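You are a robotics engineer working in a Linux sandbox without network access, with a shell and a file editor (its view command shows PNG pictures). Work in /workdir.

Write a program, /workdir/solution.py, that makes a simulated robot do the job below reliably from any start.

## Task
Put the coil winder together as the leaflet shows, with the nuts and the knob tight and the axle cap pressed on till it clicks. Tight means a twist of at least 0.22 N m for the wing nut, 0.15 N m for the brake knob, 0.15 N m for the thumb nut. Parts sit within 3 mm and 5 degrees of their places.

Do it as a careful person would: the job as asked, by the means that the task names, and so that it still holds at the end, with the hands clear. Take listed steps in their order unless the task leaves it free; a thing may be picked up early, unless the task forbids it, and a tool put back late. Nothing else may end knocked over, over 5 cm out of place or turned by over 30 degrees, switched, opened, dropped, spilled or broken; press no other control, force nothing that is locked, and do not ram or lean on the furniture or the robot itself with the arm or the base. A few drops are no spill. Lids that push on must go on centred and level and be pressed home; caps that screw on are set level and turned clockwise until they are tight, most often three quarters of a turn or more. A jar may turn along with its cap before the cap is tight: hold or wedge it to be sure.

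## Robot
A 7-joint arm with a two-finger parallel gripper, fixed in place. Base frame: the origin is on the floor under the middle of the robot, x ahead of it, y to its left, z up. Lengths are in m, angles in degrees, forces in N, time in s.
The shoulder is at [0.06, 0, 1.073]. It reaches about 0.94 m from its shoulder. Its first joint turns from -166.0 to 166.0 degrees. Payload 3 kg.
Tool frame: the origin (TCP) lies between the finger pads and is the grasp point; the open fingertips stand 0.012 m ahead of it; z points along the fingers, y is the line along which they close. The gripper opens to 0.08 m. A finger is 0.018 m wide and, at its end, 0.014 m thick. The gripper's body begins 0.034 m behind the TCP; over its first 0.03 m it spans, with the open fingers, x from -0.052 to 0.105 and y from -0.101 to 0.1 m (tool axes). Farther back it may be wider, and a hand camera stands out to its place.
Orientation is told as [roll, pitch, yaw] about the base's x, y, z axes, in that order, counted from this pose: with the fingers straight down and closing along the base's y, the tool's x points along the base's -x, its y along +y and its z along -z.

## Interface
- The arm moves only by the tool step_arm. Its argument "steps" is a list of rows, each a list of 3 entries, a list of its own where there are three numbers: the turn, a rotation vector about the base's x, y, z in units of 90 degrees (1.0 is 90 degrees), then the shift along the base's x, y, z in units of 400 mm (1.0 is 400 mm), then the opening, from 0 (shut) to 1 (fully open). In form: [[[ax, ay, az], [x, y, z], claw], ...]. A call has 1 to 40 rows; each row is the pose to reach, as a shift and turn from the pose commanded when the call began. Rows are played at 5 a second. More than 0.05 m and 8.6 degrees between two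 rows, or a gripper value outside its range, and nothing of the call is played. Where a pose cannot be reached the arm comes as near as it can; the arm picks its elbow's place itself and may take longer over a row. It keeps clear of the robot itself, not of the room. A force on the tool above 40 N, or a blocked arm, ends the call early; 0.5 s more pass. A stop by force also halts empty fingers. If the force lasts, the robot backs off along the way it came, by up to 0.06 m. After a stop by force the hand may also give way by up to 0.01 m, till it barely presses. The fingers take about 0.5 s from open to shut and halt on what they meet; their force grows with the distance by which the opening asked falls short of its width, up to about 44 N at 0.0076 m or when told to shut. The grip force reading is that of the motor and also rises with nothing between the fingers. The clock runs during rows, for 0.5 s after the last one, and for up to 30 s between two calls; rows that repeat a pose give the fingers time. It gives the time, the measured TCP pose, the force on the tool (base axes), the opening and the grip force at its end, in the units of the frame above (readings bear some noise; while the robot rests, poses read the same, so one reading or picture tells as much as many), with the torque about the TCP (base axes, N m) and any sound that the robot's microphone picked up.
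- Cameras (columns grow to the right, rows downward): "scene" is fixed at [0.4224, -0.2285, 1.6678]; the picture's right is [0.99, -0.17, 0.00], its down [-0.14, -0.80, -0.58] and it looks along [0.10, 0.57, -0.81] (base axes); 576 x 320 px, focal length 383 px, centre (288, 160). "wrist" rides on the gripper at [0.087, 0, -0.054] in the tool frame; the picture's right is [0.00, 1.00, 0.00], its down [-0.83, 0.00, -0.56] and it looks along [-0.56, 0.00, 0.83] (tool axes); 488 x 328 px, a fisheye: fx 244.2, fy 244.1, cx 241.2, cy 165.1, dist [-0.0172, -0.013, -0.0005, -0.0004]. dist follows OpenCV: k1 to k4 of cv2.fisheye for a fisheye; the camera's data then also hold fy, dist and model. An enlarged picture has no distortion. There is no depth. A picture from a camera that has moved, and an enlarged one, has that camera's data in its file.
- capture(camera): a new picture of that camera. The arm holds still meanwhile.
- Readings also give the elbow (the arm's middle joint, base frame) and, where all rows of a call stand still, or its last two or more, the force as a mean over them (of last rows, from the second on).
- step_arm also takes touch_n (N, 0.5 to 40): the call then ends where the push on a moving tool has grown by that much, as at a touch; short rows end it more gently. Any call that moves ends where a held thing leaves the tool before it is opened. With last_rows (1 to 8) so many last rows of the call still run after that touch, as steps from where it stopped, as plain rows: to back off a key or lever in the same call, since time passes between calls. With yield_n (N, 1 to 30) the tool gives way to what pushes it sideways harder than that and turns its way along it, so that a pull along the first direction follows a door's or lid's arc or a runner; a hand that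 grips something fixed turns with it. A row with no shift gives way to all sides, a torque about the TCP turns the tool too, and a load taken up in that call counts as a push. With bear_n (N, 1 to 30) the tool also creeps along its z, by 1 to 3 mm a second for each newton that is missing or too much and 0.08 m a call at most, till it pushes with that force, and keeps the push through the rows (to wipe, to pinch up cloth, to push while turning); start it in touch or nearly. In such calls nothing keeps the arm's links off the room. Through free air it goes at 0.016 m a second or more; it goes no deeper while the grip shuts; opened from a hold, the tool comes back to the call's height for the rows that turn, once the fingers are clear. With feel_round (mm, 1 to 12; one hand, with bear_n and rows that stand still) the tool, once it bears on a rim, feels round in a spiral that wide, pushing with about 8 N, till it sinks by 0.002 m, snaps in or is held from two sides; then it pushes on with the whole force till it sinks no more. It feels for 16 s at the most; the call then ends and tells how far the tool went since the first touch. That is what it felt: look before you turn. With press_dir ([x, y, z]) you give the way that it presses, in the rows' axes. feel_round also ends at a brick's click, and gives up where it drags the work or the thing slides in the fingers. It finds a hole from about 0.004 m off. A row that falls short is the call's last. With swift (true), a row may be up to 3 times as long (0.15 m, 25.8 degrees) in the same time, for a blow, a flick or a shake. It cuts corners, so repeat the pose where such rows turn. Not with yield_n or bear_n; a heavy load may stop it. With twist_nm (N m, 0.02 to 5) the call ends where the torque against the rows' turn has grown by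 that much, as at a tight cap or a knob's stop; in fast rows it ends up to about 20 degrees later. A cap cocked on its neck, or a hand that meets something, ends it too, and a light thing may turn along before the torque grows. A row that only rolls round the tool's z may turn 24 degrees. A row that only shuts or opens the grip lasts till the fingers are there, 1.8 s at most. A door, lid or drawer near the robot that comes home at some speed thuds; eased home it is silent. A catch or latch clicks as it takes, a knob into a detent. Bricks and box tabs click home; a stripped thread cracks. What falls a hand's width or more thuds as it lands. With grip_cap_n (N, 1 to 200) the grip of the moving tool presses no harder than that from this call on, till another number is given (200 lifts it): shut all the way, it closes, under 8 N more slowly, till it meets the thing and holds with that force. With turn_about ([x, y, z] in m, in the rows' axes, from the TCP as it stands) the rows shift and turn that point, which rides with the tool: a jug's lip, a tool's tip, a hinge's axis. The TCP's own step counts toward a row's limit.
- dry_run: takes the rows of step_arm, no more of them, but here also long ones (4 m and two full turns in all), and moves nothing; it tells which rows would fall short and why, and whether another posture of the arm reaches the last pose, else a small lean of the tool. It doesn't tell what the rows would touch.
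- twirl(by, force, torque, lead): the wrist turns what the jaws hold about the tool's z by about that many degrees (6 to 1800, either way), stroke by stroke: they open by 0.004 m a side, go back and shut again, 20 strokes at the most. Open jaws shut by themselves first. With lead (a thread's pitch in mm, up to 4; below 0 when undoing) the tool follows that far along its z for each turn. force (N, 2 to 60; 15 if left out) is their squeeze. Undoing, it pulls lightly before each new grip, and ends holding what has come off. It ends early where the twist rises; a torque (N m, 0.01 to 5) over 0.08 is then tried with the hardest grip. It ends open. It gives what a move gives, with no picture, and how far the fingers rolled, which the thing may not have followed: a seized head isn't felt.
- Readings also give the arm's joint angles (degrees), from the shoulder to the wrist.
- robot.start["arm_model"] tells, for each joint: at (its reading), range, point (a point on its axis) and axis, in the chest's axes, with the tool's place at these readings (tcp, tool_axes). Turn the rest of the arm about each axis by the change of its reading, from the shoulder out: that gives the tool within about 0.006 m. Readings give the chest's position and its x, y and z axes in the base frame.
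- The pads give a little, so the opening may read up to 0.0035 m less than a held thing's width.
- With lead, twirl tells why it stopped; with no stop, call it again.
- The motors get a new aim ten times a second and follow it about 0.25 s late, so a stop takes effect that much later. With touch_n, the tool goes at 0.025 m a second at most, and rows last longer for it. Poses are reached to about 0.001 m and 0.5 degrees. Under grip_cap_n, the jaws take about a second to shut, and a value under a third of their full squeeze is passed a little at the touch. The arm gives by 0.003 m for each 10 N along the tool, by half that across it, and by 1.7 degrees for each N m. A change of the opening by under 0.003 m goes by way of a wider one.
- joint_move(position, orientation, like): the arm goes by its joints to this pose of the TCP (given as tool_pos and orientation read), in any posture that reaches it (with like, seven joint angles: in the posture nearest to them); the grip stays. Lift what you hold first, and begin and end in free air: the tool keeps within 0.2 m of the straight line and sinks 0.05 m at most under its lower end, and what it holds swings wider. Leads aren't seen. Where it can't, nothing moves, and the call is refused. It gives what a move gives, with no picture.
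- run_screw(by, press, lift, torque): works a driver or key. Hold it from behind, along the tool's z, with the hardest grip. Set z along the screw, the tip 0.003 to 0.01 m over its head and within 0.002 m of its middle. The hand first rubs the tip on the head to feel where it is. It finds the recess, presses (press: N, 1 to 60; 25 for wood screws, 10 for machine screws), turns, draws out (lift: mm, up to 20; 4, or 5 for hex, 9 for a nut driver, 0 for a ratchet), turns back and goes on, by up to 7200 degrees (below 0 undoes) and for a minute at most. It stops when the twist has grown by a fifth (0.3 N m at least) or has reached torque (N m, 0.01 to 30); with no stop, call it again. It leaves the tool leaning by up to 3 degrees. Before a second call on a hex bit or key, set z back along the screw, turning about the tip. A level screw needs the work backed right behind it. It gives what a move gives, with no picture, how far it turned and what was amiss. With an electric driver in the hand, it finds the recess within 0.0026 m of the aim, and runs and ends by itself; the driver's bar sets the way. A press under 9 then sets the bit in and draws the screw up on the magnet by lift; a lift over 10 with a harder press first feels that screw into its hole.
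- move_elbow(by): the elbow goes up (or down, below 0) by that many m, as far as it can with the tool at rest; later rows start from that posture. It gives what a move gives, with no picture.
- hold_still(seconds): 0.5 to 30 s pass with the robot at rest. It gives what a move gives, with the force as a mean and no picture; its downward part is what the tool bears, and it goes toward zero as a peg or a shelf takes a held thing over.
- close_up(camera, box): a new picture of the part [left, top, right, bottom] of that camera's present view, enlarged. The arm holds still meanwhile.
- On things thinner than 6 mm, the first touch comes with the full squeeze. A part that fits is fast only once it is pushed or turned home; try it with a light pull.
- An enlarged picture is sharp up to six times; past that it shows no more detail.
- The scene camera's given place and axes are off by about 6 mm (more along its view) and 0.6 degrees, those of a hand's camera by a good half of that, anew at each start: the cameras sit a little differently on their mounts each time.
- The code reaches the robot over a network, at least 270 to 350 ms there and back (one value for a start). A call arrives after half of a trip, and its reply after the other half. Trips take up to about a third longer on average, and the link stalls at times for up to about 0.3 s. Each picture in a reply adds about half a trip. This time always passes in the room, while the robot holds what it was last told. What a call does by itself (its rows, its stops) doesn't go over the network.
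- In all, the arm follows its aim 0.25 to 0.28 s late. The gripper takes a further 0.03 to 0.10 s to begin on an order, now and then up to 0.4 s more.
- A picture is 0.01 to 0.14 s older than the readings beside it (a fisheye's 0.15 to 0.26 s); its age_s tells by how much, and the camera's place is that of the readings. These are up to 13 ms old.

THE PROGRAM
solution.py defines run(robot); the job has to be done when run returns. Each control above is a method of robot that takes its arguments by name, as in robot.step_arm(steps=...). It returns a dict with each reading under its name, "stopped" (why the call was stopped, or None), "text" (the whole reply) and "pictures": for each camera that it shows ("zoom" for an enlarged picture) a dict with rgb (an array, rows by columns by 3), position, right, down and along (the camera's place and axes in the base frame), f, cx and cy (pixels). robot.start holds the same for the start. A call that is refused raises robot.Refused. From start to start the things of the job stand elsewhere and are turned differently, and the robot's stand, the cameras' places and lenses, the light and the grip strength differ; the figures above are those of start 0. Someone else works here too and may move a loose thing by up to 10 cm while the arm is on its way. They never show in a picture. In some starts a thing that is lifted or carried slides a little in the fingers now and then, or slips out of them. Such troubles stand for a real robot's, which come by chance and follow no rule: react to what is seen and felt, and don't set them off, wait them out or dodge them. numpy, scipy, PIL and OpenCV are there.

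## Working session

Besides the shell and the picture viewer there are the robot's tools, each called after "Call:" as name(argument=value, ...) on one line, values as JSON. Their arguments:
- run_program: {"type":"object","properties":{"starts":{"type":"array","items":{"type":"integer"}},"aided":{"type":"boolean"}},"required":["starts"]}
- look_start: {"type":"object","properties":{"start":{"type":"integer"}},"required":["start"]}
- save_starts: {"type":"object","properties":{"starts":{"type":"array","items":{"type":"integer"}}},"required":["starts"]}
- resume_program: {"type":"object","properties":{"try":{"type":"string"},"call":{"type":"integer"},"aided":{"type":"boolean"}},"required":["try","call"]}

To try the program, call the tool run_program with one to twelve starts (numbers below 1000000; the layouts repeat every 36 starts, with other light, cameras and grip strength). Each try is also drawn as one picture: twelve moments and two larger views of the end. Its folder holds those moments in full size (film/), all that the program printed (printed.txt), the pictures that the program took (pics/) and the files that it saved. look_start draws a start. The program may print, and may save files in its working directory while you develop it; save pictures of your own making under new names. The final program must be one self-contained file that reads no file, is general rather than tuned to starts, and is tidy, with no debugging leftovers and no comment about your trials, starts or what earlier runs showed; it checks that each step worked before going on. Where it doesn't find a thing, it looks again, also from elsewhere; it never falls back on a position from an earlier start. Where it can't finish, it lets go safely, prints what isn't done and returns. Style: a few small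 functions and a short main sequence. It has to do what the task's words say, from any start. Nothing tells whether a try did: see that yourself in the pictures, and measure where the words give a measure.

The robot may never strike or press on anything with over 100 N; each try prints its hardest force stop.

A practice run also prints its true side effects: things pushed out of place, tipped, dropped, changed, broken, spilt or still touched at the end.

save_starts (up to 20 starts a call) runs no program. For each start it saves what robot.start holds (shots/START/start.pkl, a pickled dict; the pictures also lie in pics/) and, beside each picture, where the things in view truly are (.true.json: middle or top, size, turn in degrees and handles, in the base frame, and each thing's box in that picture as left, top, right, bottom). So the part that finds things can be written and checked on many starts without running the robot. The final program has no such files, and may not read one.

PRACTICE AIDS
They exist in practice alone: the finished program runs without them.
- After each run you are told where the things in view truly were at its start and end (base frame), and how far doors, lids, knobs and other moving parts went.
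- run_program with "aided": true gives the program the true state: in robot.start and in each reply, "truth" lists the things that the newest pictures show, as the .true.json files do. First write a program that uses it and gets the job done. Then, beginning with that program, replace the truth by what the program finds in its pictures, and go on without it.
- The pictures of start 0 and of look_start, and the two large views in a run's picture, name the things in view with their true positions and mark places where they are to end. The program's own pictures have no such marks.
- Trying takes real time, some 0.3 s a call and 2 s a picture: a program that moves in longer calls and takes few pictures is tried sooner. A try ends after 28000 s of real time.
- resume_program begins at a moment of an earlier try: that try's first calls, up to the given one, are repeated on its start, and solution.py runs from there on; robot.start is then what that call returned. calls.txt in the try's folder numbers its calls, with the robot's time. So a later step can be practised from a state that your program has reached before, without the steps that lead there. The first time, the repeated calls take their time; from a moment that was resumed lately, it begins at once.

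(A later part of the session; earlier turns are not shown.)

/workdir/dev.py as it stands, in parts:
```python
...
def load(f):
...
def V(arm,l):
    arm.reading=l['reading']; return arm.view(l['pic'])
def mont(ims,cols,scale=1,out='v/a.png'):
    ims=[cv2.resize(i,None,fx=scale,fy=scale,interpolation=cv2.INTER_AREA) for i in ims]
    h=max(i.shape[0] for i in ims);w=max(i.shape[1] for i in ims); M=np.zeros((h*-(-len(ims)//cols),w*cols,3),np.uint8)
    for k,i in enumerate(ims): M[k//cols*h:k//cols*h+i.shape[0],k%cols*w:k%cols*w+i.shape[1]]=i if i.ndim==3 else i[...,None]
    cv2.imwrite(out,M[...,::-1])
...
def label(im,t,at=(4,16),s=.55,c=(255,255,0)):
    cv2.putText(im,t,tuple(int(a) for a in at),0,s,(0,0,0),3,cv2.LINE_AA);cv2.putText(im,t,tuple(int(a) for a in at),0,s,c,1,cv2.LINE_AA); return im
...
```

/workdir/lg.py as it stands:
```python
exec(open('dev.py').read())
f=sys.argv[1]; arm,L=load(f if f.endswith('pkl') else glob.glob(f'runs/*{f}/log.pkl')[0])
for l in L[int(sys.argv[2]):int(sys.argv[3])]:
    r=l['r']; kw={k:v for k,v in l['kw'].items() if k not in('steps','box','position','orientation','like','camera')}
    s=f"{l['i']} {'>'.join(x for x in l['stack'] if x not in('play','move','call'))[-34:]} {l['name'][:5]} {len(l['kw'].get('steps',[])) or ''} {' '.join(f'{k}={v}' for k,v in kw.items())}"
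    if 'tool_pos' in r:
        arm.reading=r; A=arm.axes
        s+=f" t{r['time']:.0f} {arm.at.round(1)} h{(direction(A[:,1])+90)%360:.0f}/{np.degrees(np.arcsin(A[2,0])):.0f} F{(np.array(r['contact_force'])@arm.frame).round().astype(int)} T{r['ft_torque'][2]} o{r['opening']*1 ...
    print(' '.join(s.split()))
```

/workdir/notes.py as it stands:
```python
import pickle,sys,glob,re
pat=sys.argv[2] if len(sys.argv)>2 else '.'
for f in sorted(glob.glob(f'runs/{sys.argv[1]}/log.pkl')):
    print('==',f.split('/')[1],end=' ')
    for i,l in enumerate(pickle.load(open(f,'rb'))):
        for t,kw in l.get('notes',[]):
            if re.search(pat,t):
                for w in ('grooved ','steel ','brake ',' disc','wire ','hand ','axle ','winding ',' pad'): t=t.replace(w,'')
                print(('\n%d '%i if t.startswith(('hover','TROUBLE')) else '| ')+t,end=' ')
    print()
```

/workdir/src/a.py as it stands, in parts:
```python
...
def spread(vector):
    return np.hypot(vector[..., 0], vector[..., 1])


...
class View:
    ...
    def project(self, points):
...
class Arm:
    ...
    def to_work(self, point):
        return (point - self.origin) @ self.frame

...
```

Call:
run_program(starts=[1,2,3,5,7,10,13,6,8,9,11], aided=true)

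```text
start 1: the program ran to its end; ended at 1422 s after 748 calls; force stops 0; side effects: none; picture: runs/021_start1/film.png
truly, at the start (base frame, m): cork disc middle [0.718, 0.002, 0.744], turned 173.0 degrees; wire spool middle [0.326, 0.693, 0.765], turned 109.0 degrees; felt pad middle [0.063, 0.446, 0.744], turned 89.0 degrees; felt pad middle [0.43, 0.141, 0.744], turned 4.0 degrees; steel spring middle [0.065, 0.518, 0.75], turned 54.0 degrees; grooved roller middle [0.514, 0.419, 0.746], turned -145.0 degrees; grooved roller middle [0.528, -0.018, 0.746], turned -168.0 degrees; grooved roller middle [0.805, 0.304, 0.746], turned -159.0 degrees; grooved roller middle [0.304, 0.295, 0.746], turned 100.0 degrees; grooved roller middle [0.243, 0.317, 0.746], turned 49.0 degrees; roller cover middle [0.664, 0.141, 0.744], turned 96.0 degrees; hand wheel middle [0.796, 0.071, 0.762], turned 89.0 degrees; winding mandrel middle [0.146, 0.55, 0.81], turned -34.0 degrees; wing nut middle [0.121, 0.42, 0.75], turned 92.0 degrees; brake knob middle [0.376, 0.632, 0.746], turned -71.0 degrees; thumb nut middle [0.21, 0.382, 0.744], turned -3.0 degrees
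truly, at the end (base frame, m): wire spool middle [0.357, 0.478, 0.789], turned 99.0 degrees; felt pad middle [0.393, 0.424, 0.768], turned 69.0 degrees; felt pad middle [0.393, 0.425, 0.76], turned 34.0 degrees; grooved roller middle [0.417, 0.386, 0.762], turned -19.0 degrees; grooved roller middle [0.459, 0.343, 0.762], turned -146.0 degrees; grooved roller middle [0.463, 0.369, 0.762], turned -41.0 degrees; roller cover middle [0.446, 0.373, 0.773], turned 135.0 degrees; hand wheel middle [0.557, 0.295, 0.798], turned -74.0 degrees; winding mandrel middle [0.518, 0.305, 0.82], turned -71.0 degrees; wing nut middle [0.357, 0.477, 0.824], turned 92.0 degrees; brake knob middle [0.393, 0.424, 0.798], turned -161.0 degrees; thumb nut middle [0.421, 0.348, 0.782], turned -113.0 degrees; thumb nut middle [0.47, 0.396, 0.782], turned 131.0 degrees; axle cap middle [0.556, 0.295, 0.8], turned -57.0 degrees; coil winder leaflet middle [0.623, 0.52, 0.873], turned -39.0 degrees
The steel spring: it has slid in the fingers.
The coil winder is put together.
## calls 749 sim 1421.9 real 1476

start 2: the program ran to its end; ended at 1603 s after 936 calls; force stops 0; side effects: none; picture: runs/021_start2/film.png
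truly, at the start (base frame, m): cork disc middle [0.507, 0.14, 0.744], turned -23.0 degrees; wire spool middle [0.023, 0.636, 0.765], turned -148.0 degrees; felt pad middle [0.222, 0.392, 0.744], turned -126.0 degrees; felt pad middle [0.357, 0.18, 0.744], turned 77.0 degrees; steel spring middle [0.157, 0.38, 0.75], turned 83.0 degrees; grooved roller middle [0.33, 0.335, 0.746], turned 167.0 degrees; grooved roller middle [0.593, 0.145, 0.746], turned 167.0 degrees; grooved roller middle [0.278, 0.279, 0.746], turned -74.0 degrees; grooved roller middle [0.387, 0.3, 0.746], turned -12.0 degrees; grooved roller middle [0.255, 0.429, 0.746], turned 157.0 degrees; roller cover middle [0.636, 0.329, 0.744], turned -126.0 degrees; hand wheel middle [0.523, 0.276, 0.762], turned 162.0 degrees; winding mandrel middle [0.15, 0.825, 0.81], turned -62.0 degrees; wing nut middle [0.173, 0.508, 0.75], turned 102.0 degrees; brake knob middle [0.123, 0.478, 0.746], turned 98.0 degrees; thumb nut middle [0.2, 0.444, 0.744], turned 20.0 degrees
truly, at the end (base frame, m): wire spool middle [0.251, 0.584, 0.789], turned -168.0 degrees; felt pad middle [0.288, 0.53, 0.768], turned -125.0 degrees; felt pad middle [0.288, 0.53, 0.76], turned 118.0 degrees; steel spring middle [0.287, 0.53, 0.782], turned 73.0 degrees; grooved roller middle [0.354, 0.449, 0.762], turned -171.0 degrees; grooved roller middle [0.357, 0.475, 0.762], turned -102.0 degrees; grooved roller middle [0.311, 0.492, 0.762], turned 85.0 degrees; roller cover middle [0.339, 0.478, 0.773], turned -45.0 degrees; hand wheel middle [0.451, 0.401, 0.798], turned -46.0 degrees; winding mandrel middle [0.411, 0.412, 0.82], turned -94.0 degrees; wing nut middle [0.251, 0.583, 0.824], turned 78.0 degrees; brake knob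 middle [0.287, 0.53, 0.798], turned -116.0 degrees; thumb nut middle [0.315, 0.454, 0.782], turned -160.0 degrees; thumb nut middle [0.363, 0.502, 0.782], turned -73.0 degrees; axle cap middle [0.45, 0.401, 0.8], turned -44.0 degrees; coil winder leaflet middle [0.559, 0.63, 0.873], turned -44.0 degrees
The thumb nut: it has slid in the fingers.
The coil winder is put together.
## calls 937 sim 1603.2 real 1685

start 3: the program ran to its end; ended at 1371 s after 834 calls; force stops 0; side effects: none; picture: runs/021_start3/film.png
truly, at the start (base frame, m): cork disc middle [0.693, 0.148, 0.744], turned -87.0 degrees; wire spool middle [0.247, 0.521, 0.765], turned 8.0 degrees; felt pad middle [0.314, 0.362, 0.744], turned 71.0 degrees; felt pad middle [0.383, 0.236, 0.744], turned -101.0 degrees; steel spring middle [0.052, 0.67, 0.75], turned 179.0 degrees; grooved roller middle [0.376, 0.309, 0.746], turned -82.0 degrees; grooved roller middle [0.486, 0.028, 0.746], turned -22.0 degrees; grooved roller middle [0.47, 0.094, 0.746], turned -22.0 degrees; grooved roller middle [0.44, 0.155, 0.746], turned -41.0 degrees; grooved roller middle [0.247, 0.366, 0.746], turned 133.0 degrees; roller cover middle [0.607, 0.037, 0.744], turned 35.0 degrees; hand wheel middle [0.623, 0.23, 0.762], turned -163.0 degrees; winding mandrel middle [0.395, 0.644, 0.81], turned -12.0 degrees; wing nut middle [0.087, 0.496, 0.75], turned 176.0 degrees; brake knob middle [0.329, 0.696, 0.746], turned -179.0 degrees; thumb nut middle [0.414, 0.279, 0.744], turned 54.0 degrees
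truly, at the end (base frame, m): wire spool middle [0.357, 0.478, 0.789], turned -2.0 degrees; felt pad middle [0.393, 0.424, 0.768], turned 11.0 degrees; felt pad middle [0.393, 0.424, 0.76], turned -101.0 degrees; grooved roller middle [0.459, 0.343, 0.762], turned -172.0 degrees; grooved roller middle [0.463, 0.369, 0.762], turned -32.0 degrees; grooved roller middle [0.417, 0.386, 0.762], turned -147.0 degrees; roller cover middle [0.446, 0.372, 0.773], turned 135.0 degrees; hand wheel middle [0.556, 0.295, 0.798], turned -45.0 degrees; winding mandrel middle [0.518, 0.306, 0.82], turned -42.0 degrees; wing nut middle [0.357, 0.477, 0.824], turned 89.0 degrees; brake knob middle [0.393, 0.424, 0.798], turned 132.0 degrees; thumb nut middle [0.421, 0.348, 0.782], turned 150.0 degrees; thumb nut middle [0.47, 0.396, 0.782], turned 159.0 degrees; axle cap middle [0.556, 0.295, 0.8], turned -126.0 degrees; coil winder leaflet middle [0.713, 0.446, 0.873], turned -54.0 degrees; wooden block middle [0.395, 0.644, 0.753], turned -12.0 degrees
The coil winder is put together.
## calls 835 sim 1371.0 real 1518

start 5: the program ran to its end; ended at 3680 s after 1544 calls; force stops 0; side effects: none; picture: runs/021_start5/film.png
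truly, at the start (base frame, m): cork disc middle [0.817, 0.317, 0.744], turned -174.0 degrees; wire spool middle [0.184, 0.478, 0.765], turned 130.0 degrees; felt pad middle [0.097, 0.588, 0.744], turned -144.0 degrees; felt pad middle [0.676, 0.045, 0.744], turned 99.0 degrees; steel spring middle [0.346, 0.701, 0.75], turned 140.0 degrees; grooved roller middle [0.403, 0.558, 0.746], turned -150.0 degrees; grooved roller middle [0.549, 0.397, 0.746], turned 103.0 degrees; grooved roller middle [0.324, 0.357, 0.746], turned -145.0 degrees; grooved roller middle [0.501, 0.165, 0.746], turned 164.0 degrees; grooved roller middle [0.583, 0.069, 0.746], turned -17.0 degrees; roller cover middle [0.73, -0.039, 0.744], turned -53.0 degrees; hand wheel middle [0.393, 0.239, 0.762], turned -17.0 degrees; winding mandrel middle [0.3, 0.537, 0.81], turned -65.0 degrees; wing nut middle [0.136, 0.536, 0.75], turned 85.0 degrees; brake knob middle [0.281, 0.442, 0.746], turned -150.0 degrees; thumb nut middle [0.201, 0.661, 0.744], turned 116.0 degrees
truly, at the end (base frame, m): cork disc middle [0.393, 0.442, 0.76], turned -147.0 degrees; wire spool middle [0.392, 0.442, 0.789], turned 110.0 degrees; felt pad middle [0.428, 0.389, 0.76], turned 177.0 degrees; felt pad middle [0.429, 0.389, 0.768], turned 179.0 degrees; steel spring middle [0.429, 0.389, 0.782], turned -80.0 degrees; grooved roller middle [0.452, 0.35, 0.762], turned 123.0 degrees; roller cover middle [0.481, 0.336, 0.773], turned -45.0 degrees; hand wheel middle [0.393, 0.239, 0.762], turned -17.0 degrees; winding mandrel middle [0.3, 0.537, 0.81], turned -65.0 degrees; wing nut middle [0.392, 0.442, 0.824], turned 83.0 degrees; brake knob middle [0.429, 0.389, 0.798], turned 22.0 degrees; thumb nut middle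 [0.457, 0.313, 0.782], turned -22.0 degrees; thumb nut middle [0.505, 0.361, 0.782], turned -14.0 degrees; axle cap middle [0.235, 0.406, 0.747], turned -129.0 degrees
The wing nut: it does not sit in its place.
The wing nut: the arm did not get through: out of reach.
The wing nut: the arm did not get through: out of reach.
The wing nut: the arm did not get through: out of reach.
The wing nut: the arm did not get through: out of reach.
The wing nut: the arm did not get through: out of reach.
The wing nut: the arm did not get through: out of reach.
Stopped: the wing nut could not be fitted. Not done: wing nut, hand wheel, axle cap, winding mandrel.
## calls 1541 sim 3679.9 real 5592

start 7: the program ran to its end; ended at 1393 s after 732 calls; force stops 0; side effects: none; picture: runs/021_start7/film.png
truly, at the start (base frame, m): cork disc middle [0.427, 0.292, 0.744], turned -77.0 degrees; wire spool middle [0.349, 0.358, 0.765], turned -177.0 degrees; felt pad middle [0.272, 0.455, 0.744], turned 34.0 degrees; felt pad middle [0.556, 0.1, 0.744], turned 73.0 degrees; steel spring middle [0.236, 0.665, 0.75], turned 1.0 degrees; grooved roller middle [0.525, 0.485, 0.746], turned -165.0 degrees; grooved roller middle [0.194, 0.415, 0.746], turned -144.0 degrees; grooved roller middle [0.554, 0.165, 0.746], turned -151.0 degrees; grooved roller middle [0.5, 0.182, 0.746], turned -41.0 degrees; grooved roller middle [0.264, 0.513, 0.746], turned 164.0 degrees; roller cover middle [0.82, 0.315, 0.744], turned -152.0 degrees; hand wheel middle [0.63, 0.255, 0.762], turned 96.0 degrees; winding mandrel middle [0.189, 0.648, 0.81], turned -44.0 degrees; wing nut middle [0.363, 0.662, 0.75], turned -65.0 degrees; brake knob middle [0.274, 0.625, 0.746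], turned 77.0 degrees; thumb nut middle [0.159, 0.515, 0.744], turned 43.0 degrees
truly, at the end (base frame, m): wire spool middle [0.357, 0.548, 0.789], turned -167.0 degrees; felt pad middle [0.393, 0.495, 0.76], turned 26.0 degrees; felt pad middle [0.393, 0.495, 0.768], turned 114.0 degrees; grooved roller middle [0.459, 0.414, 0.762], turned -25.0 degrees; grooved roller middle [0.417, 0.457, 0.762], turned 79.0 degrees; roller cover middle [0.446, 0.443, 0.773], turned -45.0 degrees; hand wheel middle [0.557, 0.365, 0.798], turned -45.0 degrees; winding mandrel middle [0.518, 0.376, 0.82], turned -83.0 degrees; wing nut middle [0.357, 0.548, 0.824], turned -86.0 degrees; brake knob middle [0.393, 0.495, 0.798], turned 15.0 degrees; thumb nut middle [0.421, 0.419, 0.782], turned -71.0 degrees; thumb nut middle [0.47, 0.467, 0.782], turned 23.0 degrees; axle cap middle [0.556, 0.366, 0.8], turned 121.0 degrees; coil winder leaflet middle [0.651, 0.568, 0.873], turned -40.0 degrees
The coil winder is put together.
## calls 733 sim 1393.0 real 1431

start 10: the program ran to its end; ended at 1025 s after 569 calls; force stops 0; side effects: none; picture: runs/021_start10/film.png
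truly, at the start (base frame, m): cork disc middle [0.217, -0.622, 0.744], turned 15.0 degrees; wire spool middle [0.689, 0.012, 0.765], turned -93.0 degrees; felt pad middle [0.397, -0.157, 0.744], turned -71.0 degrees; felt pad middle [0.298, -0.552, 0.744], turned 169.0 degrees; steel spring middle [0.28, -0.267, 0.75], turned 35.0 degrees; grooved roller middle [0.536, -0.158, 0.746], turned 51.0 degrees; grooved roller middle [0.433, -0.097, 0.746], turned -104.0 degrees; grooved roller middle [0.233, -0.272, 0.746], turned -119.0 degrees; grooved roller middle [0.256, -0.213, 0.746], turned 67.0 degrees; grooved roller middle [0.314, -0.229, 0.746], turned -82.0 degrees; roller cover middle [0.085, -0.44, 0.744], turned -101.0 degrees; hand wheel middle [0.207, -0.371, 0.762], turned 19.0 degrees; winding mandrel middle [0.732, -0.153, 0.81], turned -131.0 degrees; wing nut middle [0.511, 0.021, 0.75], turned -65.0 degrees; brake knob middle [0.6, -0.144, 0.746], turned 171.0 degrees; thumb nut middle [0.641, -0.238, 0.744], turned 29.0 degrees
truly, at the end (base frame, m): 
The grooved roller: it slipped out of the fingers.
The thumb nut: it slipped out of the fingers.
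The thumb nut: its thread does not catch.
The thumb nut: its thread does not catch.
The thumb nut: its thread does not catch.
The thumb nut: its thread does not catch.
The thumb nut: its thread does not catch.
The thumb nut: its thread does not catch.
Stopped: the thumb nut could not be fitted. Not done: thumb nut, felt pad, steel spring, brake knob, cork disc, wire spool, wing nut, hand wheel, axle cap, winding mandrel.
## calls 570 sim 1025.0 real 1148

start 13: the program ran to its end; ended at 2060 s after 1011 calls; force stops 1, the hardest at 40 N; side effects: none; picture: runs/021_start13/film.png
truly, at the start (base frame, m): cork disc middle [0.646, -0.431, 0.744], turned -171.0 degrees; wire spool middle [0.739, 0.24, 0.765], turned -120.0 degrees; felt pad middle [0.839, -0.035, 0.744], turned -23.0 degrees; felt pad middle [0.558, -0.273, 0.744], turned 64.0 degrees; steel spring middle [0.598, 0.055, 0.75], turned 86.0 degrees; grooved roller middle [0.79, -0.311, 0.746], turned 16.0 degrees; grooved roller middle [0.845, -0.191, 0.746], turned 94.0 degrees; grooved roller middle [0.569, -0.056, 0.746], turned -33.0 degrees; grooved roller middle [0.613, 0.249, 0.746], turned 162.0 degrees; grooved roller middle [0.637, 0.093, 0.746], turned 113.0 degrees; roller cover middle [0.624, -0.148, 0.744], turned 177.0 degrees; hand wheel middle [0.698, -0.331, 0.762], turned -161.0 degrees; winding mandrel middle [0.9, 0.286, 0.81], turned -71.0 degrees; wing nut middle [0.621, 0.19, 0.75], turned 68.0 degrees; brake knob middle [0.631, -0.03, 0.746], turned 67.0 degrees; thumb nut middle [0.835, 0.11, 0.744], turned 21.0 degrees
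truly, at the end (base frame, m): wire spool middle [0.74, 0.135, 0.789], turned -130.0 degrees; felt pad middle [0.728, 0.072, 0.76], turned 7.0 degrees; felt pad middle [0.728, 0.072, 0.768], turned 93.0 degrees; grooved roller middle [0.718, -0.032, 0.762], turned 164.0 degrees; grooved roller middle [0.718, 0.028, 0.762], turned 95.0 degrees; roller cover middle [0.728, -0.002, 0.773], turned -90.0 degrees; hand wheel middle [0.752, -0.135, 0.798], turned -90.0 degrees; winding mandrel middle [0.732, -0.1, 0.82], turned -101.0 degrees; wing nut middle [0.74, 0.135, 0.824], turned 32.0 degrees; brake knob middle [0.728, 0.072, 0.798], turned 160.0 degrees; thumb nut middle [0.694, -0.002, 0.782], turned -109.0 degrees; thumb nut middle [0.762, -0.002, 0.782], turned -138.0 degrees; axle cap middle [0.752, -0.135, 0.8], turned 173.0 degrees; coil winder leaflet middle [1.008, 0.007, 0.873], turned -101.0 degrees
The grooved roller: it slipped out of the fingers.
The thumb nut: it slipped out of the fingers.
The thumb nut: the arm did not get through: out of reach.
The thumb nut: the arm did not get through: out of reach.
The steel spring: it has slid in the fingers.
The brake knob: it has slid in the fingers.
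The wing nut: it slipped out of the fingers.
The wing nut: it slipped out of the fingers.
The coil winder is put together.
## calls 1012 sim 2059.7 real 2184

start 6: the program ran to its end; ended at 853 s after 424 calls; force stops 0; side effects: none; picture: runs/021_start6/film.png
truly, at the start (base frame, m): cork disc middle [0.559, 0.13, 0.744], turned -102.0 degrees; wire spool middle [0.378, 0.308, 0.765], turned 141.0 degrees; felt pad middle [0.144, 0.574, 0.744], turned 43.0 degrees; felt pad middle [0.389, 0.171, 0.744], turned -42.0 degrees; steel spring middle [0.576, 0.467, 0.75], turned 138.0 degrees; grooved roller middle [0.267, 0.314, 0.746], turned 112.0 degrees; grooved roller middle [0.65, 0.184, 0.746], turned 42.0 degrees; grooved roller middle [0.425, 0.205, 0.746], turned -162.0 degrees; grooved roller middle [0.595, 0.051, 0.746], turned 164.0 degrees; grooved roller middle [0.503, 0.168, 0.746], turned 147.0 degrees; roller cover middle [0.699, 0.109, 0.744], turned -49.0 degrees; hand wheel middle [0.775, 0.206, 0.762], turned -161.0 degrees; winding mandrel middle [0.378, 0.614, 0.81], turned -64.0 degrees; wing nut middle [0.214, 0.534, 0.75], turned 59.0 degrees; brake knob middle [0.266, 0.494, 0.746], turned 35.0 degrees; thumb nut middle [0.416, 0.566, 0.744], turned -74.0 degrees
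truly, at the end (base frame, m): cork disc middle [0.559, 0.13, 0.744], turned -102.0 degrees; wire spool middle [0.36, 0.345, 0.765], turned 167.0 degrees; felt pad middle [0.144, 0.574, 0.744], turned 43.0 degrees; felt pad middle [0.389, 0.171, 0.744], turned -42.0 degrees; steel spring middle [0.205, 0.429, 0.75], turned 176.0 degrees; grooved roller middle [0.267, 0.314, 0.746], turned 112.0 degrees; grooved roller middle [0.65, 0.184, 0.746], turned 42.0 degrees; grooved roller middle [0.425, 0.205, 0.746], turned -162.0 degrees; grooved roller middle [0.595, 0.051, 0.746], turned 164.0 degrees; grooved roller middle [0.503, 0.168, 0.746], turned 147.0 degrees; roller cover middle [0.699, 0.109, 0.744], turned -49.0 degrees; hand wheel middle [0.775, 0.206, 0.762], turned -161.0 degrees; winding mandrel middle [0.226, 0.667, 0.748], turned 51.0 degrees; wing nut middle [0.24, 0.578, 0.75], turned 135.0 degrees; brake knob middle [0.266, 0.494, 0.746], turned 35.0 degrees; thumb nut middle [0.416, 0.566, 0.744], turned -74.0 degrees
## calls 425 sim 852.4 real 1003

start 8: the program ran to its end; ended at 1003 s after 488 calls; force stops 0; side effects: none; picture: runs/021_start8/film.png
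truly, at the start (base frame, m): cork disc middle [0.677, 0.062, 0.744], turned 97.0 degrees; wire spool middle [0.261, 0.627, 0.765], turned -105.0 degrees; felt pad middle [0.132, 0.527, 0.744], turned -86.0 degrees; felt pad middle [0.666, 0.302, 0.744], turned 34.0 degrees; steel spring middle [0.115, 0.642, 0.75], turned 15.0 degrees; grooved roller middle [0.178, 0.487, 0.746], turned -155.0 degrees; grooved roller middle [0.193, 0.368, 0.746], turned -95.0 degrees; grooved roller middle [0.63, 0.129, 0.746], turned 157.0 degrees; grooved roller middle [0.432, 0.294, 0.746], turned -74.0 degrees; grooved roller middle [0.379, 0.238, 0.746], turned -22.0 degrees; roller cover middle [0.577, 0.23, 0.744], turned 131.0 degrees; hand wheel middle [0.362, 0.393, 0.762], turned -135.0 degrees; winding mandrel middle [0.184, 0.571, 0.81], turned -51.0 degrees; wing nut middle [0.105, 0.583, 0.75], turned 53.0 degrees; brake knob middle [0.273, 0.404, 0.746], turned -45.0 degrees; thumb nut middle [0.074, 0.741, 0.744], turned 122.0 degrees
truly, at the end (base frame, m): cork disc middle [0.677, 0.062, 0.744], turned 97.0 degrees; wire spool middle [0.261, 0.627, 0.765], turned -105.0 degrees; felt pad middle [0.132, 0.527, 0.744], turned -86.0 degrees; felt pad middle [0.494, 0.138, 0.744], turned 60.0 degrees; steel spring middle [0.452, 0.21, 0.75], turned -130.0 degrees; grooved roller middle [0.162, 0.443, 0.746], turned -65.0 degrees; grooved roller middle [0.193, 0.368, 0.746], turned -95.0 degrees; grooved roller middle [0.63, 0.129, 0.746], turned 157.0 degrees; grooved roller middle [0.432, 0.294, 0.746], turned -74.0 degrees; grooved roller middle [0.379, 0.238, 0.746], turned -22.0 degrees; roller cover middle [0.577, 0.23, 0.744], turned 131.0 degrees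; hand wheel middle [0.362, 0.393, 0.762], turned -135.0 degrees; winding mandrel middle [0.184, 0.571, 0.81], turned -51.0 degrees; wing nut middle [0.241, 0.718, 0.75], turned -35.0 degrees; brake knob middle [0.262, 0.414, 0.746], turned 46.0 degrees; thumb nut middle [0.074, 0.741, 0.744], turned 122.0 degrees
## calls 488 sim 1003.3 real 1148

start 9: the program ran to its end; ended at 830 s after 441 calls; force stops 1, the hardest at 40 N; side effects: none; picture: runs/021_start9/film.png
truly, at the start (base frame, m): cork disc middle [0.612, 0.227, 0.744], turned 114.0 degrees; wire spool middle [0.177, 0.471, 0.765], turned -144.0 degrees; felt pad middle [0.413, 0.422, 0.744], turned -132.0 degrees; felt pad middle [0.503, 0.259, 0.744], turned 27.0 degrees; steel spring middle [0.204, 0.632, 0.75], turned -135.0 degrees; grooved roller middle [0.314, 0.365, 0.746], turned 52.0 degrees; grooved roller middle [0.27, 0.577, 0.746], turned 47.0 degrees; grooved roller middle [0.306, 0.534, 0.746], turned 23.0 degrees; grooved roller middle [0.434, 0.278, 0.746], turned 64.0 degrees; grooved roller middle [0.5, 0.142, 0.746], turned 153.0 degrees; roller cover middle [0.734, 0.127, 0.744], turned -80.0 degrees; hand wheel middle [0.764, 0.273, 0.762], turned 143.0 degrees; winding mandrel middle [0.343, 0.74, 0.81], turned -73.0 degrees; wing nut middle [0.315, 0.429, 0.75], turned -61.0 degrees; brake knob middle [0.415, 0.354, 0.746], turned 42.0 degrees; thumb nut middle [0.096, 0.672, 0.744], turned 162.0 degrees
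truly, at the end (base frame, m): cork disc middle [0.612, 0.227, 0.744], turned 114.0 degrees; wire spool middle [0.177, 0.471, 0.765], turned -144.0 degrees; felt pad middle [0.685, 0.315, 0.744], turned -169.0 degrees; felt pad middle [0.503, 0.259, 0.744], turned 27.0 degrees; steel spring middle [0.24, 0.662, 0.75], turned -138.0 degrees; grooved roller middle [0.314, 0.365, 0.746], turned 52.0 degrees; grooved roller middle [0.27, 0.577, 0.746], turned 47.0 degrees; grooved roller middle [0.306, 0.534, 0.746], turned 23.0 degrees; grooved roller middle [0.417, 0.259, 0.746], turned 64.0 degrees; grooved roller middle [0.5, 0.142, 0.746], turned 153.0 degrees; roller cover middle [0.601, 0.132, 0.744], turned -75.0 degrees; hand wheel middle [0.764, 0.273, 0.762], turned 143.0 degrees; winding mandrel middle [0.343, 0.74, 0.81], turned -73.0 degrees; wing nut middle [0.315, 0.429, 0.75], turned -61.0 degrees; brake knob middle [0.396, 0.379, 0.746], turned 38.0 degrees; thumb nut middle [0.149, 0.57, 0.744], turned -66.0 degrees
## calls 442 sim 829.4 real 872

start 11: the program ran to its end; ended at 1110 s after 537 calls; force stops 1, the hardest at 40 N; side effects: none; picture: runs/021_start11/film.png
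truly, at the start (base frame, m): cork disc middle [0.377, -0.228, 0.744], turned -113.0 degrees; wire spool middle [0.524, 0.316, 0.765], turned -26.0 degrees; felt pad middle [0.525, 0.191, 0.744], turned 13.0 degrees; felt pad middle [0.354, -0.395, 0.744], turned 72.0 degrees; steel spring middle [0.357, 0.129, 0.75], turned -118.0 degrees; grooved roller middle [0.424, -0.105, 0.746], turned 162.0 degrees; grooved roller middle [0.446, -0.161, 0.746], turned 66.0 degrees; grooved roller middle [0.437, -0.001, 0.746], turned 91.0 degrees; grooved roller middle [0.383, 0.016, 0.746], turned -11.0 degrees; grooved roller middle [0.678, 0.128, 0.746], turned 173.0 degrees; roller cover middle [0.549, -0.473, 0.744], turned 123.0 degrees; hand wheel middle [0.578, -0.324, 0.762], turned 27.0 degrees; winding mandrel middle [0.611, 0.325, 0.81], turned -93.0 degrees; wing nut middle [0.43, 0.145, 0.75], turned 172.0 degrees; brake knob middle [0.677, 0.056, 0.746], turned -138.0 degrees; thumb nut middle [0.497, 0.239, 0.744], turned 170.0 degrees
truly, at the end (base frame, m): cork disc middle [0.379, -0.212, 0.744], turned -98.0 degrees; wire spool middle [0.458, -0.262, 0.765], turned 113.0 degrees; felt pad middle [0.525, 0.191, 0.744], turned 13.0 degrees; felt pad middle [0.354, -0.395, 0.744], turned 72.0 degrees; steel spring middle [0.357, 0.129, 0.75], turned -118.0 degrees; grooved roller middle [0.424, -0.105, 0.746], turned 162.0 degrees; grooved roller middle [0.446, -0.161, 0.746], turned 66.0 degrees; grooved roller middle [0.437, 0.007, 0.746], turned 93.0 degrees; grooved roller middle [0.383, 0.016, 0.746], turned -11.0 degrees; grooved roller middle [0.678, 0.128, 0.746], turned 173.0 degrees; roller cover middle [0.549, -0.473, 0.744], turned 123.0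 degrees; hand wheel middle [0.438, 0.168, 0.762], turned 130.0 degrees; winding mandrel middle [0.582, -0.15, 0.82], turned -134.0 degrees; wing nut middle [0.446, 0.088, 0.75], turned 170.0 degrees; brake knob middle [0.677, 0.056, 0.746], turned -138.0 degrees; thumb nut middle [0.497, 0.239, 0.744], turned 170.0 degrees
## calls 538 sim 1109.8 real 1368
```

```bash
cd /workdir; python3 notes.py '021_start5' 'stray|TROUBLE|check wing|twist' | cut -c1-700 | head -4; python3 notes.py '021_start1[03]' 'stray|TROUBLE|fallen|down|drag' | cut -c1-260
```

```text
== 021_start5 | twist 15 0.05 0.27 0.26 0.22 | twist 30 0.04 0.14 0.2 0.28 | twist 14 0.19 0.28 0.27 0.25 | twist 11 0.17 0.36 0.33 0.29 | stray cork 0.95 [253.9 170.1 0. ] 0.0 [255.4 172. 0. ] | twist 13 0.23 0.42 0.49 0.38 | check wing nut 0.26 [ 0.6 -0.6 0. ] 10.0 | recheck wing nut 0.28 [ 0. 0.4 -1. ] [0. 0. 1.] 
728 TROUBLE wing nut it does not sit in its place [-281.6 -19.9 306.9] | stray wing nut 0.32 [-137. 11.6 74.5] 0.0 [-136.4 12.1 74. ] 67:0.14 68:0.14 | stray wing nut 0.33 [-22.6 63.5 23.1] 114.13 [-73.6 0.2 63.3] 0:0.27 90:0.21 | stray wing nut 0.18 [-24.9 63.8 21.6] 117.49 [ 0.1 34.4 45.2] 161:0.18 22:0.15 | stray wing nut 0.25 [ 16.4 -53.1 14.8] 109.72 [ -0.1 -33.6 45.2] 0:0.24 90:0.22 | stray wing nut 0.21 [ -3.7 -57.1 25. ] 90.0 [ 0.7 -0.1 37. ] 0:0.20 6:0.16 | stray wing nut 0.24 [-27.8 -58. 25. ] 90.0 [ 30.3 -10.1 27.5] 162:0.20 0:0.17 | stray wing nut 0.21 [ -4.5 -50.2 16. ] 0.0 [-29.9 -10.5 27.5] 17:0.18 90:0.18 | stray wing nut 0.2 [-270.2 -15.4 50. ] 90.0 [-272.8 -0.7 0. ] 0:0.16 
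918 TROUBLE wing nut the arm did not get through: out of reach [-416.9 -445. 306.5] | stray wing nut 0.3 [-137. 12. 74.5] 0.0 [-136.4 12.1 74. ] 138:0.16 90:0.15 | stray wing nut 0.31 [-16.1 63.2 23.8] 114.89 [-73.6 0.2 63.3] 0:0.27 90:0.20 | stray wing nut 0.17 [ 0.8 74.5 -5.3] 14.04 [ 0.1 34.4 45.2] 164:0.17 143:0.14 | stray wing nut 0.24 [ 6.3 -50.5 16. ] 0.0 [ -0.1 -33.6 45.2] 71:0.18 90:0.00 | stray wing nut 0.2 [ 17.1 -43.7 25. ] 90.0 [ 0.7 -0.1 37. ] 0:0.19 6:0.17 | stray wing nut 0.22 [ 21.1 -43.5 25. ] 90.0 [ 30.3 -10.1 27.5] 165:0.21 0:0.18 | stray wing nut 0.21 [ -5.5 -50.2 16. ] 0.0 [-29.9 -10.5 27.5] 90:0.19 80:0.18 | stray wing nut 0.1 [-416.9 -291.6 9. ] 90.0 [-398.5 -277.1 0.
1074 TROUBLE wing nut the arm did not get through: out of reach [-411.6 -438.2 308.5] | stray wing nut 0.29 [-137. 11.7 74.5] 0.0 [-136.4 12.1 74. ] 66:0.17 65:0.17 | stray wing nut 0.28 [-137. 11.6 74.5] 0.0 [-73.6 0.2 63.3] 114:0.21 114:0.21 | stray wing nut 0.16 [-40.4 74.8 -3.6] 17.22 [ 0.1 34.4 45.2] 160:0.16 146:0.15 | stray wing nut 0.23 [ 5.5 -50. 16. ] 0.0 [ -0.1 -33.6 45.2] 90:0.00 82:0.00 | stray wing nut 0.2 [ 15.7 -43.3 25. ] 90.0 [ 0.7 -0.1 37. ] 0:0.19 116:0.17 | stray wing nut 0.23 [ 4.1 -57.7 25. ] 90.0 [ 30.3 -10.1 27.5] 0:0.17 21:0.16 | stray wing nut 0.21 [ 7.5 -50.6 16. ] 0.0 [-29.9 -10.5 27.5] 90:0.19 101:0.16 | stray wing nut 0.1 [-403.5 -292.4 9. ] 90.0 [-379.6 -277.5
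== 021_start10 | down roller [-260. -110. 0.] 8.0 [-0.5 0.1 -0.2] 
116 TROUBLE roller it slipped out of the fingers [-30.5 -8.9 86. ] | stray roller 0.99 [-87.5 -37.1 16. ] 0.0 [-93.5 -30. 0. ] 
363 TROUBLE thumb nut it slipped out of the fingers [ 29.6 -17.2 73. ] | stray thumb nut 0.93 [ 47.1 -85.2 0. ] 0.0 [ 47.9 -84.1 0. ] 
400 TROUBLE thumb nut its thread does not catch [-0.1 34.3 54.3] | down thumb nut [-210. -120. 0.] -0.0 [-0.4 -0.3 0.2] 
431 TROUBLE thumb nut its thread does not catch [-0.1 34.3 54.2] | down thumb nut [-210. -120. 0.] 0.0 [-0. -0. 0.1] 
462 TROUBLE thumb nut its thread does not catch [-0.1 35.2 57.9] | down thumb nut [-210. -120. 0.] -0.1 [-0.6 0.1 -1.9] 
494 TROUBLE thumb nut its thread does not catch [ 0.1 33.8 53.6] | down thumb nut [-210. -120. 0.] 0.1 [-0.1 0.4 -0.2] 
527 TROUBLE thumb nut its thread does not catch [ 0. 34.4 57.5] | down thumb nut [-210. -120. 0.] 0.1 [0.1 0.7 0.2] 
559 TROUBLE thumb nut its thread does not catch [ 0. 34.3 54.1] | down thumb nut [-210. -120. 0.] 0.1 [-0.1 0.6 0.2] 
== 021_start13 
97 TROUBLE roller it slipped out of the fingers [-251. -113.9 42.3] | stray roller 0.99 [-250.3 -115.1 0. ] 0.0 [-253.3 -109.1 0. ] | down roller [ 80. -200. 0.] -8.0 [-0.4 0.1 -0.1] | down roller [ 50. -180. 0.] -7.8 [-0.1 0.8 -0.2] | drag roller cover [ 146.
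309 TROUBLE thumb nut it slipped out of the fingers [-113.1 106.3 39.2] 
312 TROUBLE thumb nut the arm did not get through: out of reach [-112.5 104.5 321.1] 
315 TROUBLE thumb nut the arm did not get through: out of reach [-113. 101.5 331.1] | stray thumb nut 0.94 [-112.8 107.4 0. ] 0.0 [-113.9 110.8 0. ] 
513 TROUBLE spring it has slid in the fingers [-72.6 -0.1 90.6] | down spring [ -70. -130. 0.] -0.2 [ 0.3 -0.2 -0.2] 
567 TROUBLE knob it has slid in the fingers [-72.5 1.8 88.3] | down knob [ -70. -130. 0.] 0.1 [0.2 0.3 4.2] | down wing nut [-210. -120. 0.] -0.3 [ 0.2 -0.2 -0.2] 
705 TROUBLE wing nut it slipped out of the fingers [-210.1 -119.5 44.1] | stray wing nut 0.39 [-195.6 -96.3 6.8] 48.8 [-199. -94.9 0. ] 132:0.39 35:0.36 
724 hover fallen wing nut 239.89 0 
727 TROUBLE wing nut it slipped out of the fingers [-199.3 -103.3 31.9] | stray wing nut 0.55 [-198.9 -109.1 9. ] 90.0 [-195.6 -94.8 0. ] 77:0.45 77:0.45 
746 hover fallen wing nut 270 0.0 | drag wing nut [-198.9 -109.1 9. ] [-30. 0. 0.] | stray wing nut 0.5 [-221.2 -111.2 9. ] 90.0 [-217.7 -96.7 0. ] 76:0.45 75:0.45 
767 hover fallen wing nut 280 0.0 | drag wing nut [-221.2 -111.2 9. ] [-21.2 21.2 0. ] | stray wing nut 0.49 [-240.1 -91.4 9. ] 90.0 [-237.8 -77.6 0. ] 78:0.44 68:0.42 
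788 hover fallen wing nut 280 0.0 | drag wing nut [-240.1 -91.4 9. ] [-15. 26. 0.] | stray wing nut 0.46 [-252.6 -66.9 8.7] 76.85 [-251.5 -58.5 0. ] 90:0.46 66:0.44 
809 hover fallen wing nut 62.58 0 | down wing nut [-250. -70. 0.] 50.0 [-0.5 0.5 6.5] | stray wing nut 0.78 [-258.2 -69.5 0. ] 0.0 [-261.9 -66.5 0. ] 12:0.57 170:0.51 | down cap [-280. 10. 0.] 7.8 [-0.1 0.1 -0.2] 
```

```bash
cd /workdir; for s in 6 8 9 11; do python3 notes.py "021_start$s" 'stray|TROUBLE|fallen|drag|GOT' | cut -c1-230; done
```

```text
== 021_start6 
100 TROUBLE made spring [-230. -170. 9.] | stray spring 0.49 [-250.6 -166.7 6. ] 90.0 [-242.6 -165.6 0. ] 0:0.32 
116 hover fallen spring 350 0.0 | drag spring [-250.6 -166.7 6. ] [-26. -15. 0.] | stray spring 0.5 [-253.9 -178.5 6. ] 90.0 [-265.9 -174.1 0. ] 0:0.26 
137 hover fallen spring 349.09 52 | stray spring 0.87 [-258.9 -180.7 0. ] 0.0 [-261.5 -176.9 0. ] | GOT spring 
209 TROUBLE made cap [-160. -140. 12.] | stray cap 0.09 [-218. -267.2 9. ] 90.0 [-276. -288.2 0. ] 0:0.04 180:0.03 | stray cap 0.68 [-163.4 -138.7 9. ] 90.0 [-169.6 -128.9 0. ] 0:0.57 180:0.53 
237 hover fallen cap 320.69 38 | stray cap 1.05 [-172.7 -135.4 0. ] 0.0 [-172.7 -131.3 0. ] | GOT cap 
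300 TROUBLE made wing nut [-340. -50. 12.] | stray wing nut 0.78 [-333.5 -51.7 0. ] 0.0 [-332.4 -49.4 0. ] 12:0.59 163:0.52 | GOT wing nut 
349 TROUBLE made spool [ -50. -140. 32.] | stray spool 0.81 [ -64.1 -131.4 29. ] 90.0 [ -97. -111.3 0. ] 0:0.36 
366 hover fallen spool 349.83 46 | stray spool 1.0 [ -97. -129.3 0. ] 0.0 [-104.5 -114.3 0. ] | GOT spool 
422 TROUBLE FAIL MANDREL e)): ~~~~~~~~~^^^^^^^^^^^^^^^^^^^^^^^^^^^^^^^^^ File "solution.py", line 202, in play raise Trouble("it slipped out of the fingers") <run_path>.Trouble: it slipped out of the fingers 
== 021_start8 
102 TROUBLE made roller [-200. -200. 14.] | stray roller 0.54 [-204.3 -202.9 11. ] 90.0 [-212.2 -202.3 0. ] 0:0.36 
119 hover fallen roller 208.91 -8 | stray roller 0.87 [-201.5 -200.7 0. ] 0.0 [-203. -198.1 0. ] | GOT roller 
178 TROUBLE made thumb nut [ 10. -190. 14.] | stray thumb nut 0.91 [ 0.6 -194.3 0. ] 0.0 [ 0.2 -192.8 0. ] | GOT thumb nut 
225 TROUBLE made felt [ 240. -170. 17.] | stray felt 1.02 [ 249.5 -172.4 0. ] 0.0 [ 249.9 -170.5 0. ] | GOT felt 
268 TROUBLE FAIL KNOB ^^ File "solution.py", line 208, in move raise Trouble(f"the arm did not get through: {self.reading['stopped'] or 'out of reach'}") <run_path>.Trouble: the arm did not get through: out of reach 
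298 TROUBLE made wing nut [-340. 50. 12.] | stray wing nut 0.75 [-337. 51.6 0. ] 0.0 [-335.9 57.2 0. ] 16:0.61 15:0.61 
321 TROUBLE it slipped out of the fingers | stray wing nut 0.78 [-336.7 52.5 0. ] 0.0 [-340.8 57.4 0. ] 16:0.49 172:0.47 | GOT wing nut 
372 TROUBLE made spring [ 170. -160. 9.] | stray spring 0.52 [ 188. -149.1 6. ] 90.0 [ 179.1 -149.9 0. ] 0:0.25 
388 hover fallen spring 200 0.0 | drag spring [ 188. -149.1 6. ] [-15. -26. 0.] | stray spring 0.46 [ 171.9 -169.4 6. ] 90.0 [ 163.6 -171.1 0. ] 0:0.25 
410 hover fallen spring 210 0.0 | drag spring [ 171.9 -169.4 6. ] [ -0. -55. 0.] | stray spring 0.51 [ 148. -201.4 6. ] 90.0 [ 156.6 -194. 0. ] 0:0.25 
432 hover fallen spring 210.74 52 | stray spring 0.81 [ 169.4 -161.1 0. ] 0.0 [ 169. -156.6 0. ] | GOT spring 
== 021_start9 
98 TROUBLE made roller [125.9 -32.7 68. ] | stray roller 0.95 [126.8 -33.2 16. ] 0.0 [122.3 -26.5 0. ] | GOT roller 
145 TROUBLE made roller cover [35.1 31.1 52. ] | stray roller cover 0.81 [38.1 30.7 24.3] 10.27 [43.2 36.7 0. ] 0:0.47 
161 hover fallen roller cover 260 0.0 | drag roller cover [38.1 30.7 24.3] [27.5 47.6 0. ] | stray roller cover 1.01 [51.6 49.3 16. ] 0.0 [55.3 57.5 0. ] | drag roller cover [51.2 49.2 16. ] [38.9 38.9 0. ] | stray roller cover 0.
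206 hover fallen roller cover 270.49 0 | GOT roller cover 
250 TROUBLE made thumb nut [73.5 49. 68. ] | stray thumb nut 0.87 [71.9 48.9 16. ] 0.0 [76.8 60.1 0. ] | GOT thumb nut 
296 TROUBLE made felt [122.5 49.4 68. ] | stray felt 0.84 [122.1 50.3 16. ] 0.0 [115.7 63. 0. ] | GOT felt 
342 TROUBLE made spring [-161. -13.2 89.2] | stray spring 0.81 [-160.4 -13. 16. ] 0.0 [-160. -4. 0.] | GOT spring 
410 TROUBLE made knob [ -5.1 -61.5 52. ] | stray knob 0.8 [ -4.1 -131. 0. ] 0.0 [ -4.5 -131.4 0. ] 90:0.35 | GOT knob 
== 021_start11 
98 TROUBLE made cork [-126.3 -5.1 89.2] | stray cork 0.81 [-122.8 -11.9 39.9] 90.0 [-117.3 8. 0. ] 49:0.26 0:0.15 
114 hover fallen cork 280 0.0 | drag cork [-122.8 -11.9 39.9] [ -0. -80. 0.] | stray cork 1.0 [-114.8 -35.8 16. ] 0.0 [-111.1 -22.7 0. ] | GOT cork 
167 TROUBLE made spool [ 34.5 -66.3 52. ] | stray spool 0.71 [ -36.9 -183.5 29. ] 90.0 [ -20.6 -142.2 0. ] 69:0.38 75:0.33 
184 hover fallen spool 78.11 -15 | stray spool 0.88 [ 211.8 -118.7 0. ] 0.0 [219.3 -99.6 0. ] | GOT spool 
260 TROUBLE made wing nut [-119.7 50.7 89.2] | stray wing nut 0.81 [-120.6 51. 16. ] 0.0 [-115. 63.7 0. ] | GOT wing nut 
311 TROUBLE made wheel [-146.1 -53.1 28. ] | stray wheel 0.76 [-146.7 -69.6 9.6] 21.61 [-144.7 -70.9 0. ] 0:0.46 90:0.32 
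327 hover fallen wheel 270.72 0 | GOT wheel 
369 TROUBLE made cap [152.4 10.8 68. ] | stray cap 0.71 [147.8 5.3 25. ] 90.0 [142. 9.7 0. ] 27:0.62 0:0.59 
385 hover fallen cap 290 0.0 | drag cap [147.8 5.3 25. ] [ 69.3 -40. 0. ] | stray cap 0.69 [161.7 -1.7 25. ] 90.0 [159.3 0.6 0. ] 0:0.60 180:0.53 
406 hover fallen cap 250 0.0 | drag cap [161.7 -1.7 25. ] [ 69.3 -40. 0. ] | stray cap 0.57 [181.4 -12.7 9. ] 90.0 [184.3 -15.3 0. ] 25:0.53 25:0.53 
427 hover fallen cap 270 0.0 | drag cap [181.4 -12.7 9. ] [ 77.3 -20.7 0. ] | stray cap 0.66 [201.7 -35.4 12.1] 180.0 [203.2 -33.9 0. ] 0:0.64 90:0.42 
448 hover fallen cap 270 0.0 | drag cap [201.7 -35.4 12.1] [80. 0. 0.] | stray cap 0.6 [254.2 -30.6 0. ] 0.0 [258. -28.4 0. ] 180:0.60 90:0.41 | GOT cap 
500 TROUBLE made mandrel [-44.5 -3.5 66.4] | stray mandrel 0.57 [-44.6 -3.2 16.8] 1.3 [-46.7 13.5 0. ] 94:0.23 | GOT mandrel 
```

```bash
cd /workdir; cat > t12.py <<'E'
exec(open('dev.py').read())
ims=[]
for run,name,pat in (('021_start10','thumb nut',('hover thumb','held thumb')),('021_start11','axle cap',('hover axle','held axle','stray axle'))):
    arm,L=load(f'runs/{run}/log.pkl'); n=0
    for l in L:
        for t,kw in l.get('notes',[]):
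            if t.startswith(pat) and n<12 and 'pic' in l:
                n+=1; v=V(arm,l); T=[x for x in l['r']['truth'] if x['name']==name and spread(arm.to_work(1000*np.array(x['centre']))-kw['at'])<15]
                r=int(20*v.focal/np.linalg.norm(v.at-kw['at'])); u=v.project(kw['at']+kw['axes'][:,2]*5).astype(int).clip(r,487-r)
                ims.append(label(cv2.resize(v.rgb[u[1]-r:u[1]+r,u[0]-r:u[0]+r],(200,200),interpolation=cv2.INTER_CUBIC),f"{l['i']} {t[:5]} {[x['tilt'] for x in T]}"))
mont(ims,8)
for f in sorted(glob.glob('runs/0[12][167]*/log.pkl')):
    L=pickle.load(open(f,'rb')); S={}
    for i,l in enumerate(L):
        for x in l['r'].get('truth',[]):
            if x['tilt']>120: S.setdefault(x['name'],[]).append(i)
    if S: print(f,{k:(v[0],v[-1]) for k,v in S.items()},len(L))
E
python3 t12.py; python3 lg.py 021_start13 310 316 | cut -c1-150; python3 lg.py 021_start8 266 269 | cut -c1-150; python3 - <<'E'
import pickle
for r,i in (('13',312),('8',268),('5',918)):
    l=pickle.load(open(f'/workdir/runs/021_start{r}/log.pkl','rb'))[i]['r']; print(l['joint angles'],l['text'].split('1.0]]')[1][:250])
E
```

```text
310 carry_out>free_hand>let_go>fingers step_ 2 grip_cap_n=200 t540 [-113.1 106.4 39.3] h310/0 F[0 0 1] T-0.02 o7.7 q30,52,-21
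311 carry_out>free_hand>let_go step_ 3 t541 [-113. 105.8 64.2] h310/0 F[-1 0 0] T-0.01 o7.7 q30,55,-20
312 find>search>suspects>glance>travel step_ 11 t544 [-112.5 104.5 321.1] h310/0 F[1 0 0] T-0.02 o7.7 q26,28,-27 REACH
313 carry_out>free_hand>let_go>fingers step_ 2 grip_cap_n=200 t546 [-112.5 104.5 320.8] h310/0 F[0 0 0] T0.02 o16.2 q26,27,-27
314 carry_out>free_hand>let_go step_ 3 t547 [-113.1 103.6 325.2] h310/0 F[0 0 0] T-0.01 o16.2 q26,27,-27 REACH
315 find>search>suspects>glance>travel step_ 1 t548 [-113. 101.5 331.1] h310/-0 F[ 1 1 -1] T0.01 o16.2 q24,28,-28 REACH
266 travel step_ 4 t495 [ -95.6 -150. 128.3] h260/-15 F[ 0 -1 -1] T-0.04 o26.4 q-11,152,55
267 travel step_ 30 t503 [-104.1 -164.8 129.7] h110/52 F[0 1 0] T0.01 o26.4 q78,154,-50
268 travel>descend step_ 2 t505 [-103.9 -164.4 86.7] h110/52 F[0 0 0] T-0.02 o26.4 q66,156,-99 REACH
[0.7, 60.3, 25.9, 28.0, -22.4, 94.0, -27.2] 
[-40.1, 81.4, 65.5, 155.5, -163.8, 49.2, -99.3] 
[163.2, -29.5, -40.8, 143.1, -14.1, 73.2, 30.2] Traceback (most recent call last):
  File "/workdir/t12.py", line 15, in <module>
    for x in l['r'].get('truth',[]):
             ~^^^^^
KeyError: 'r'
```

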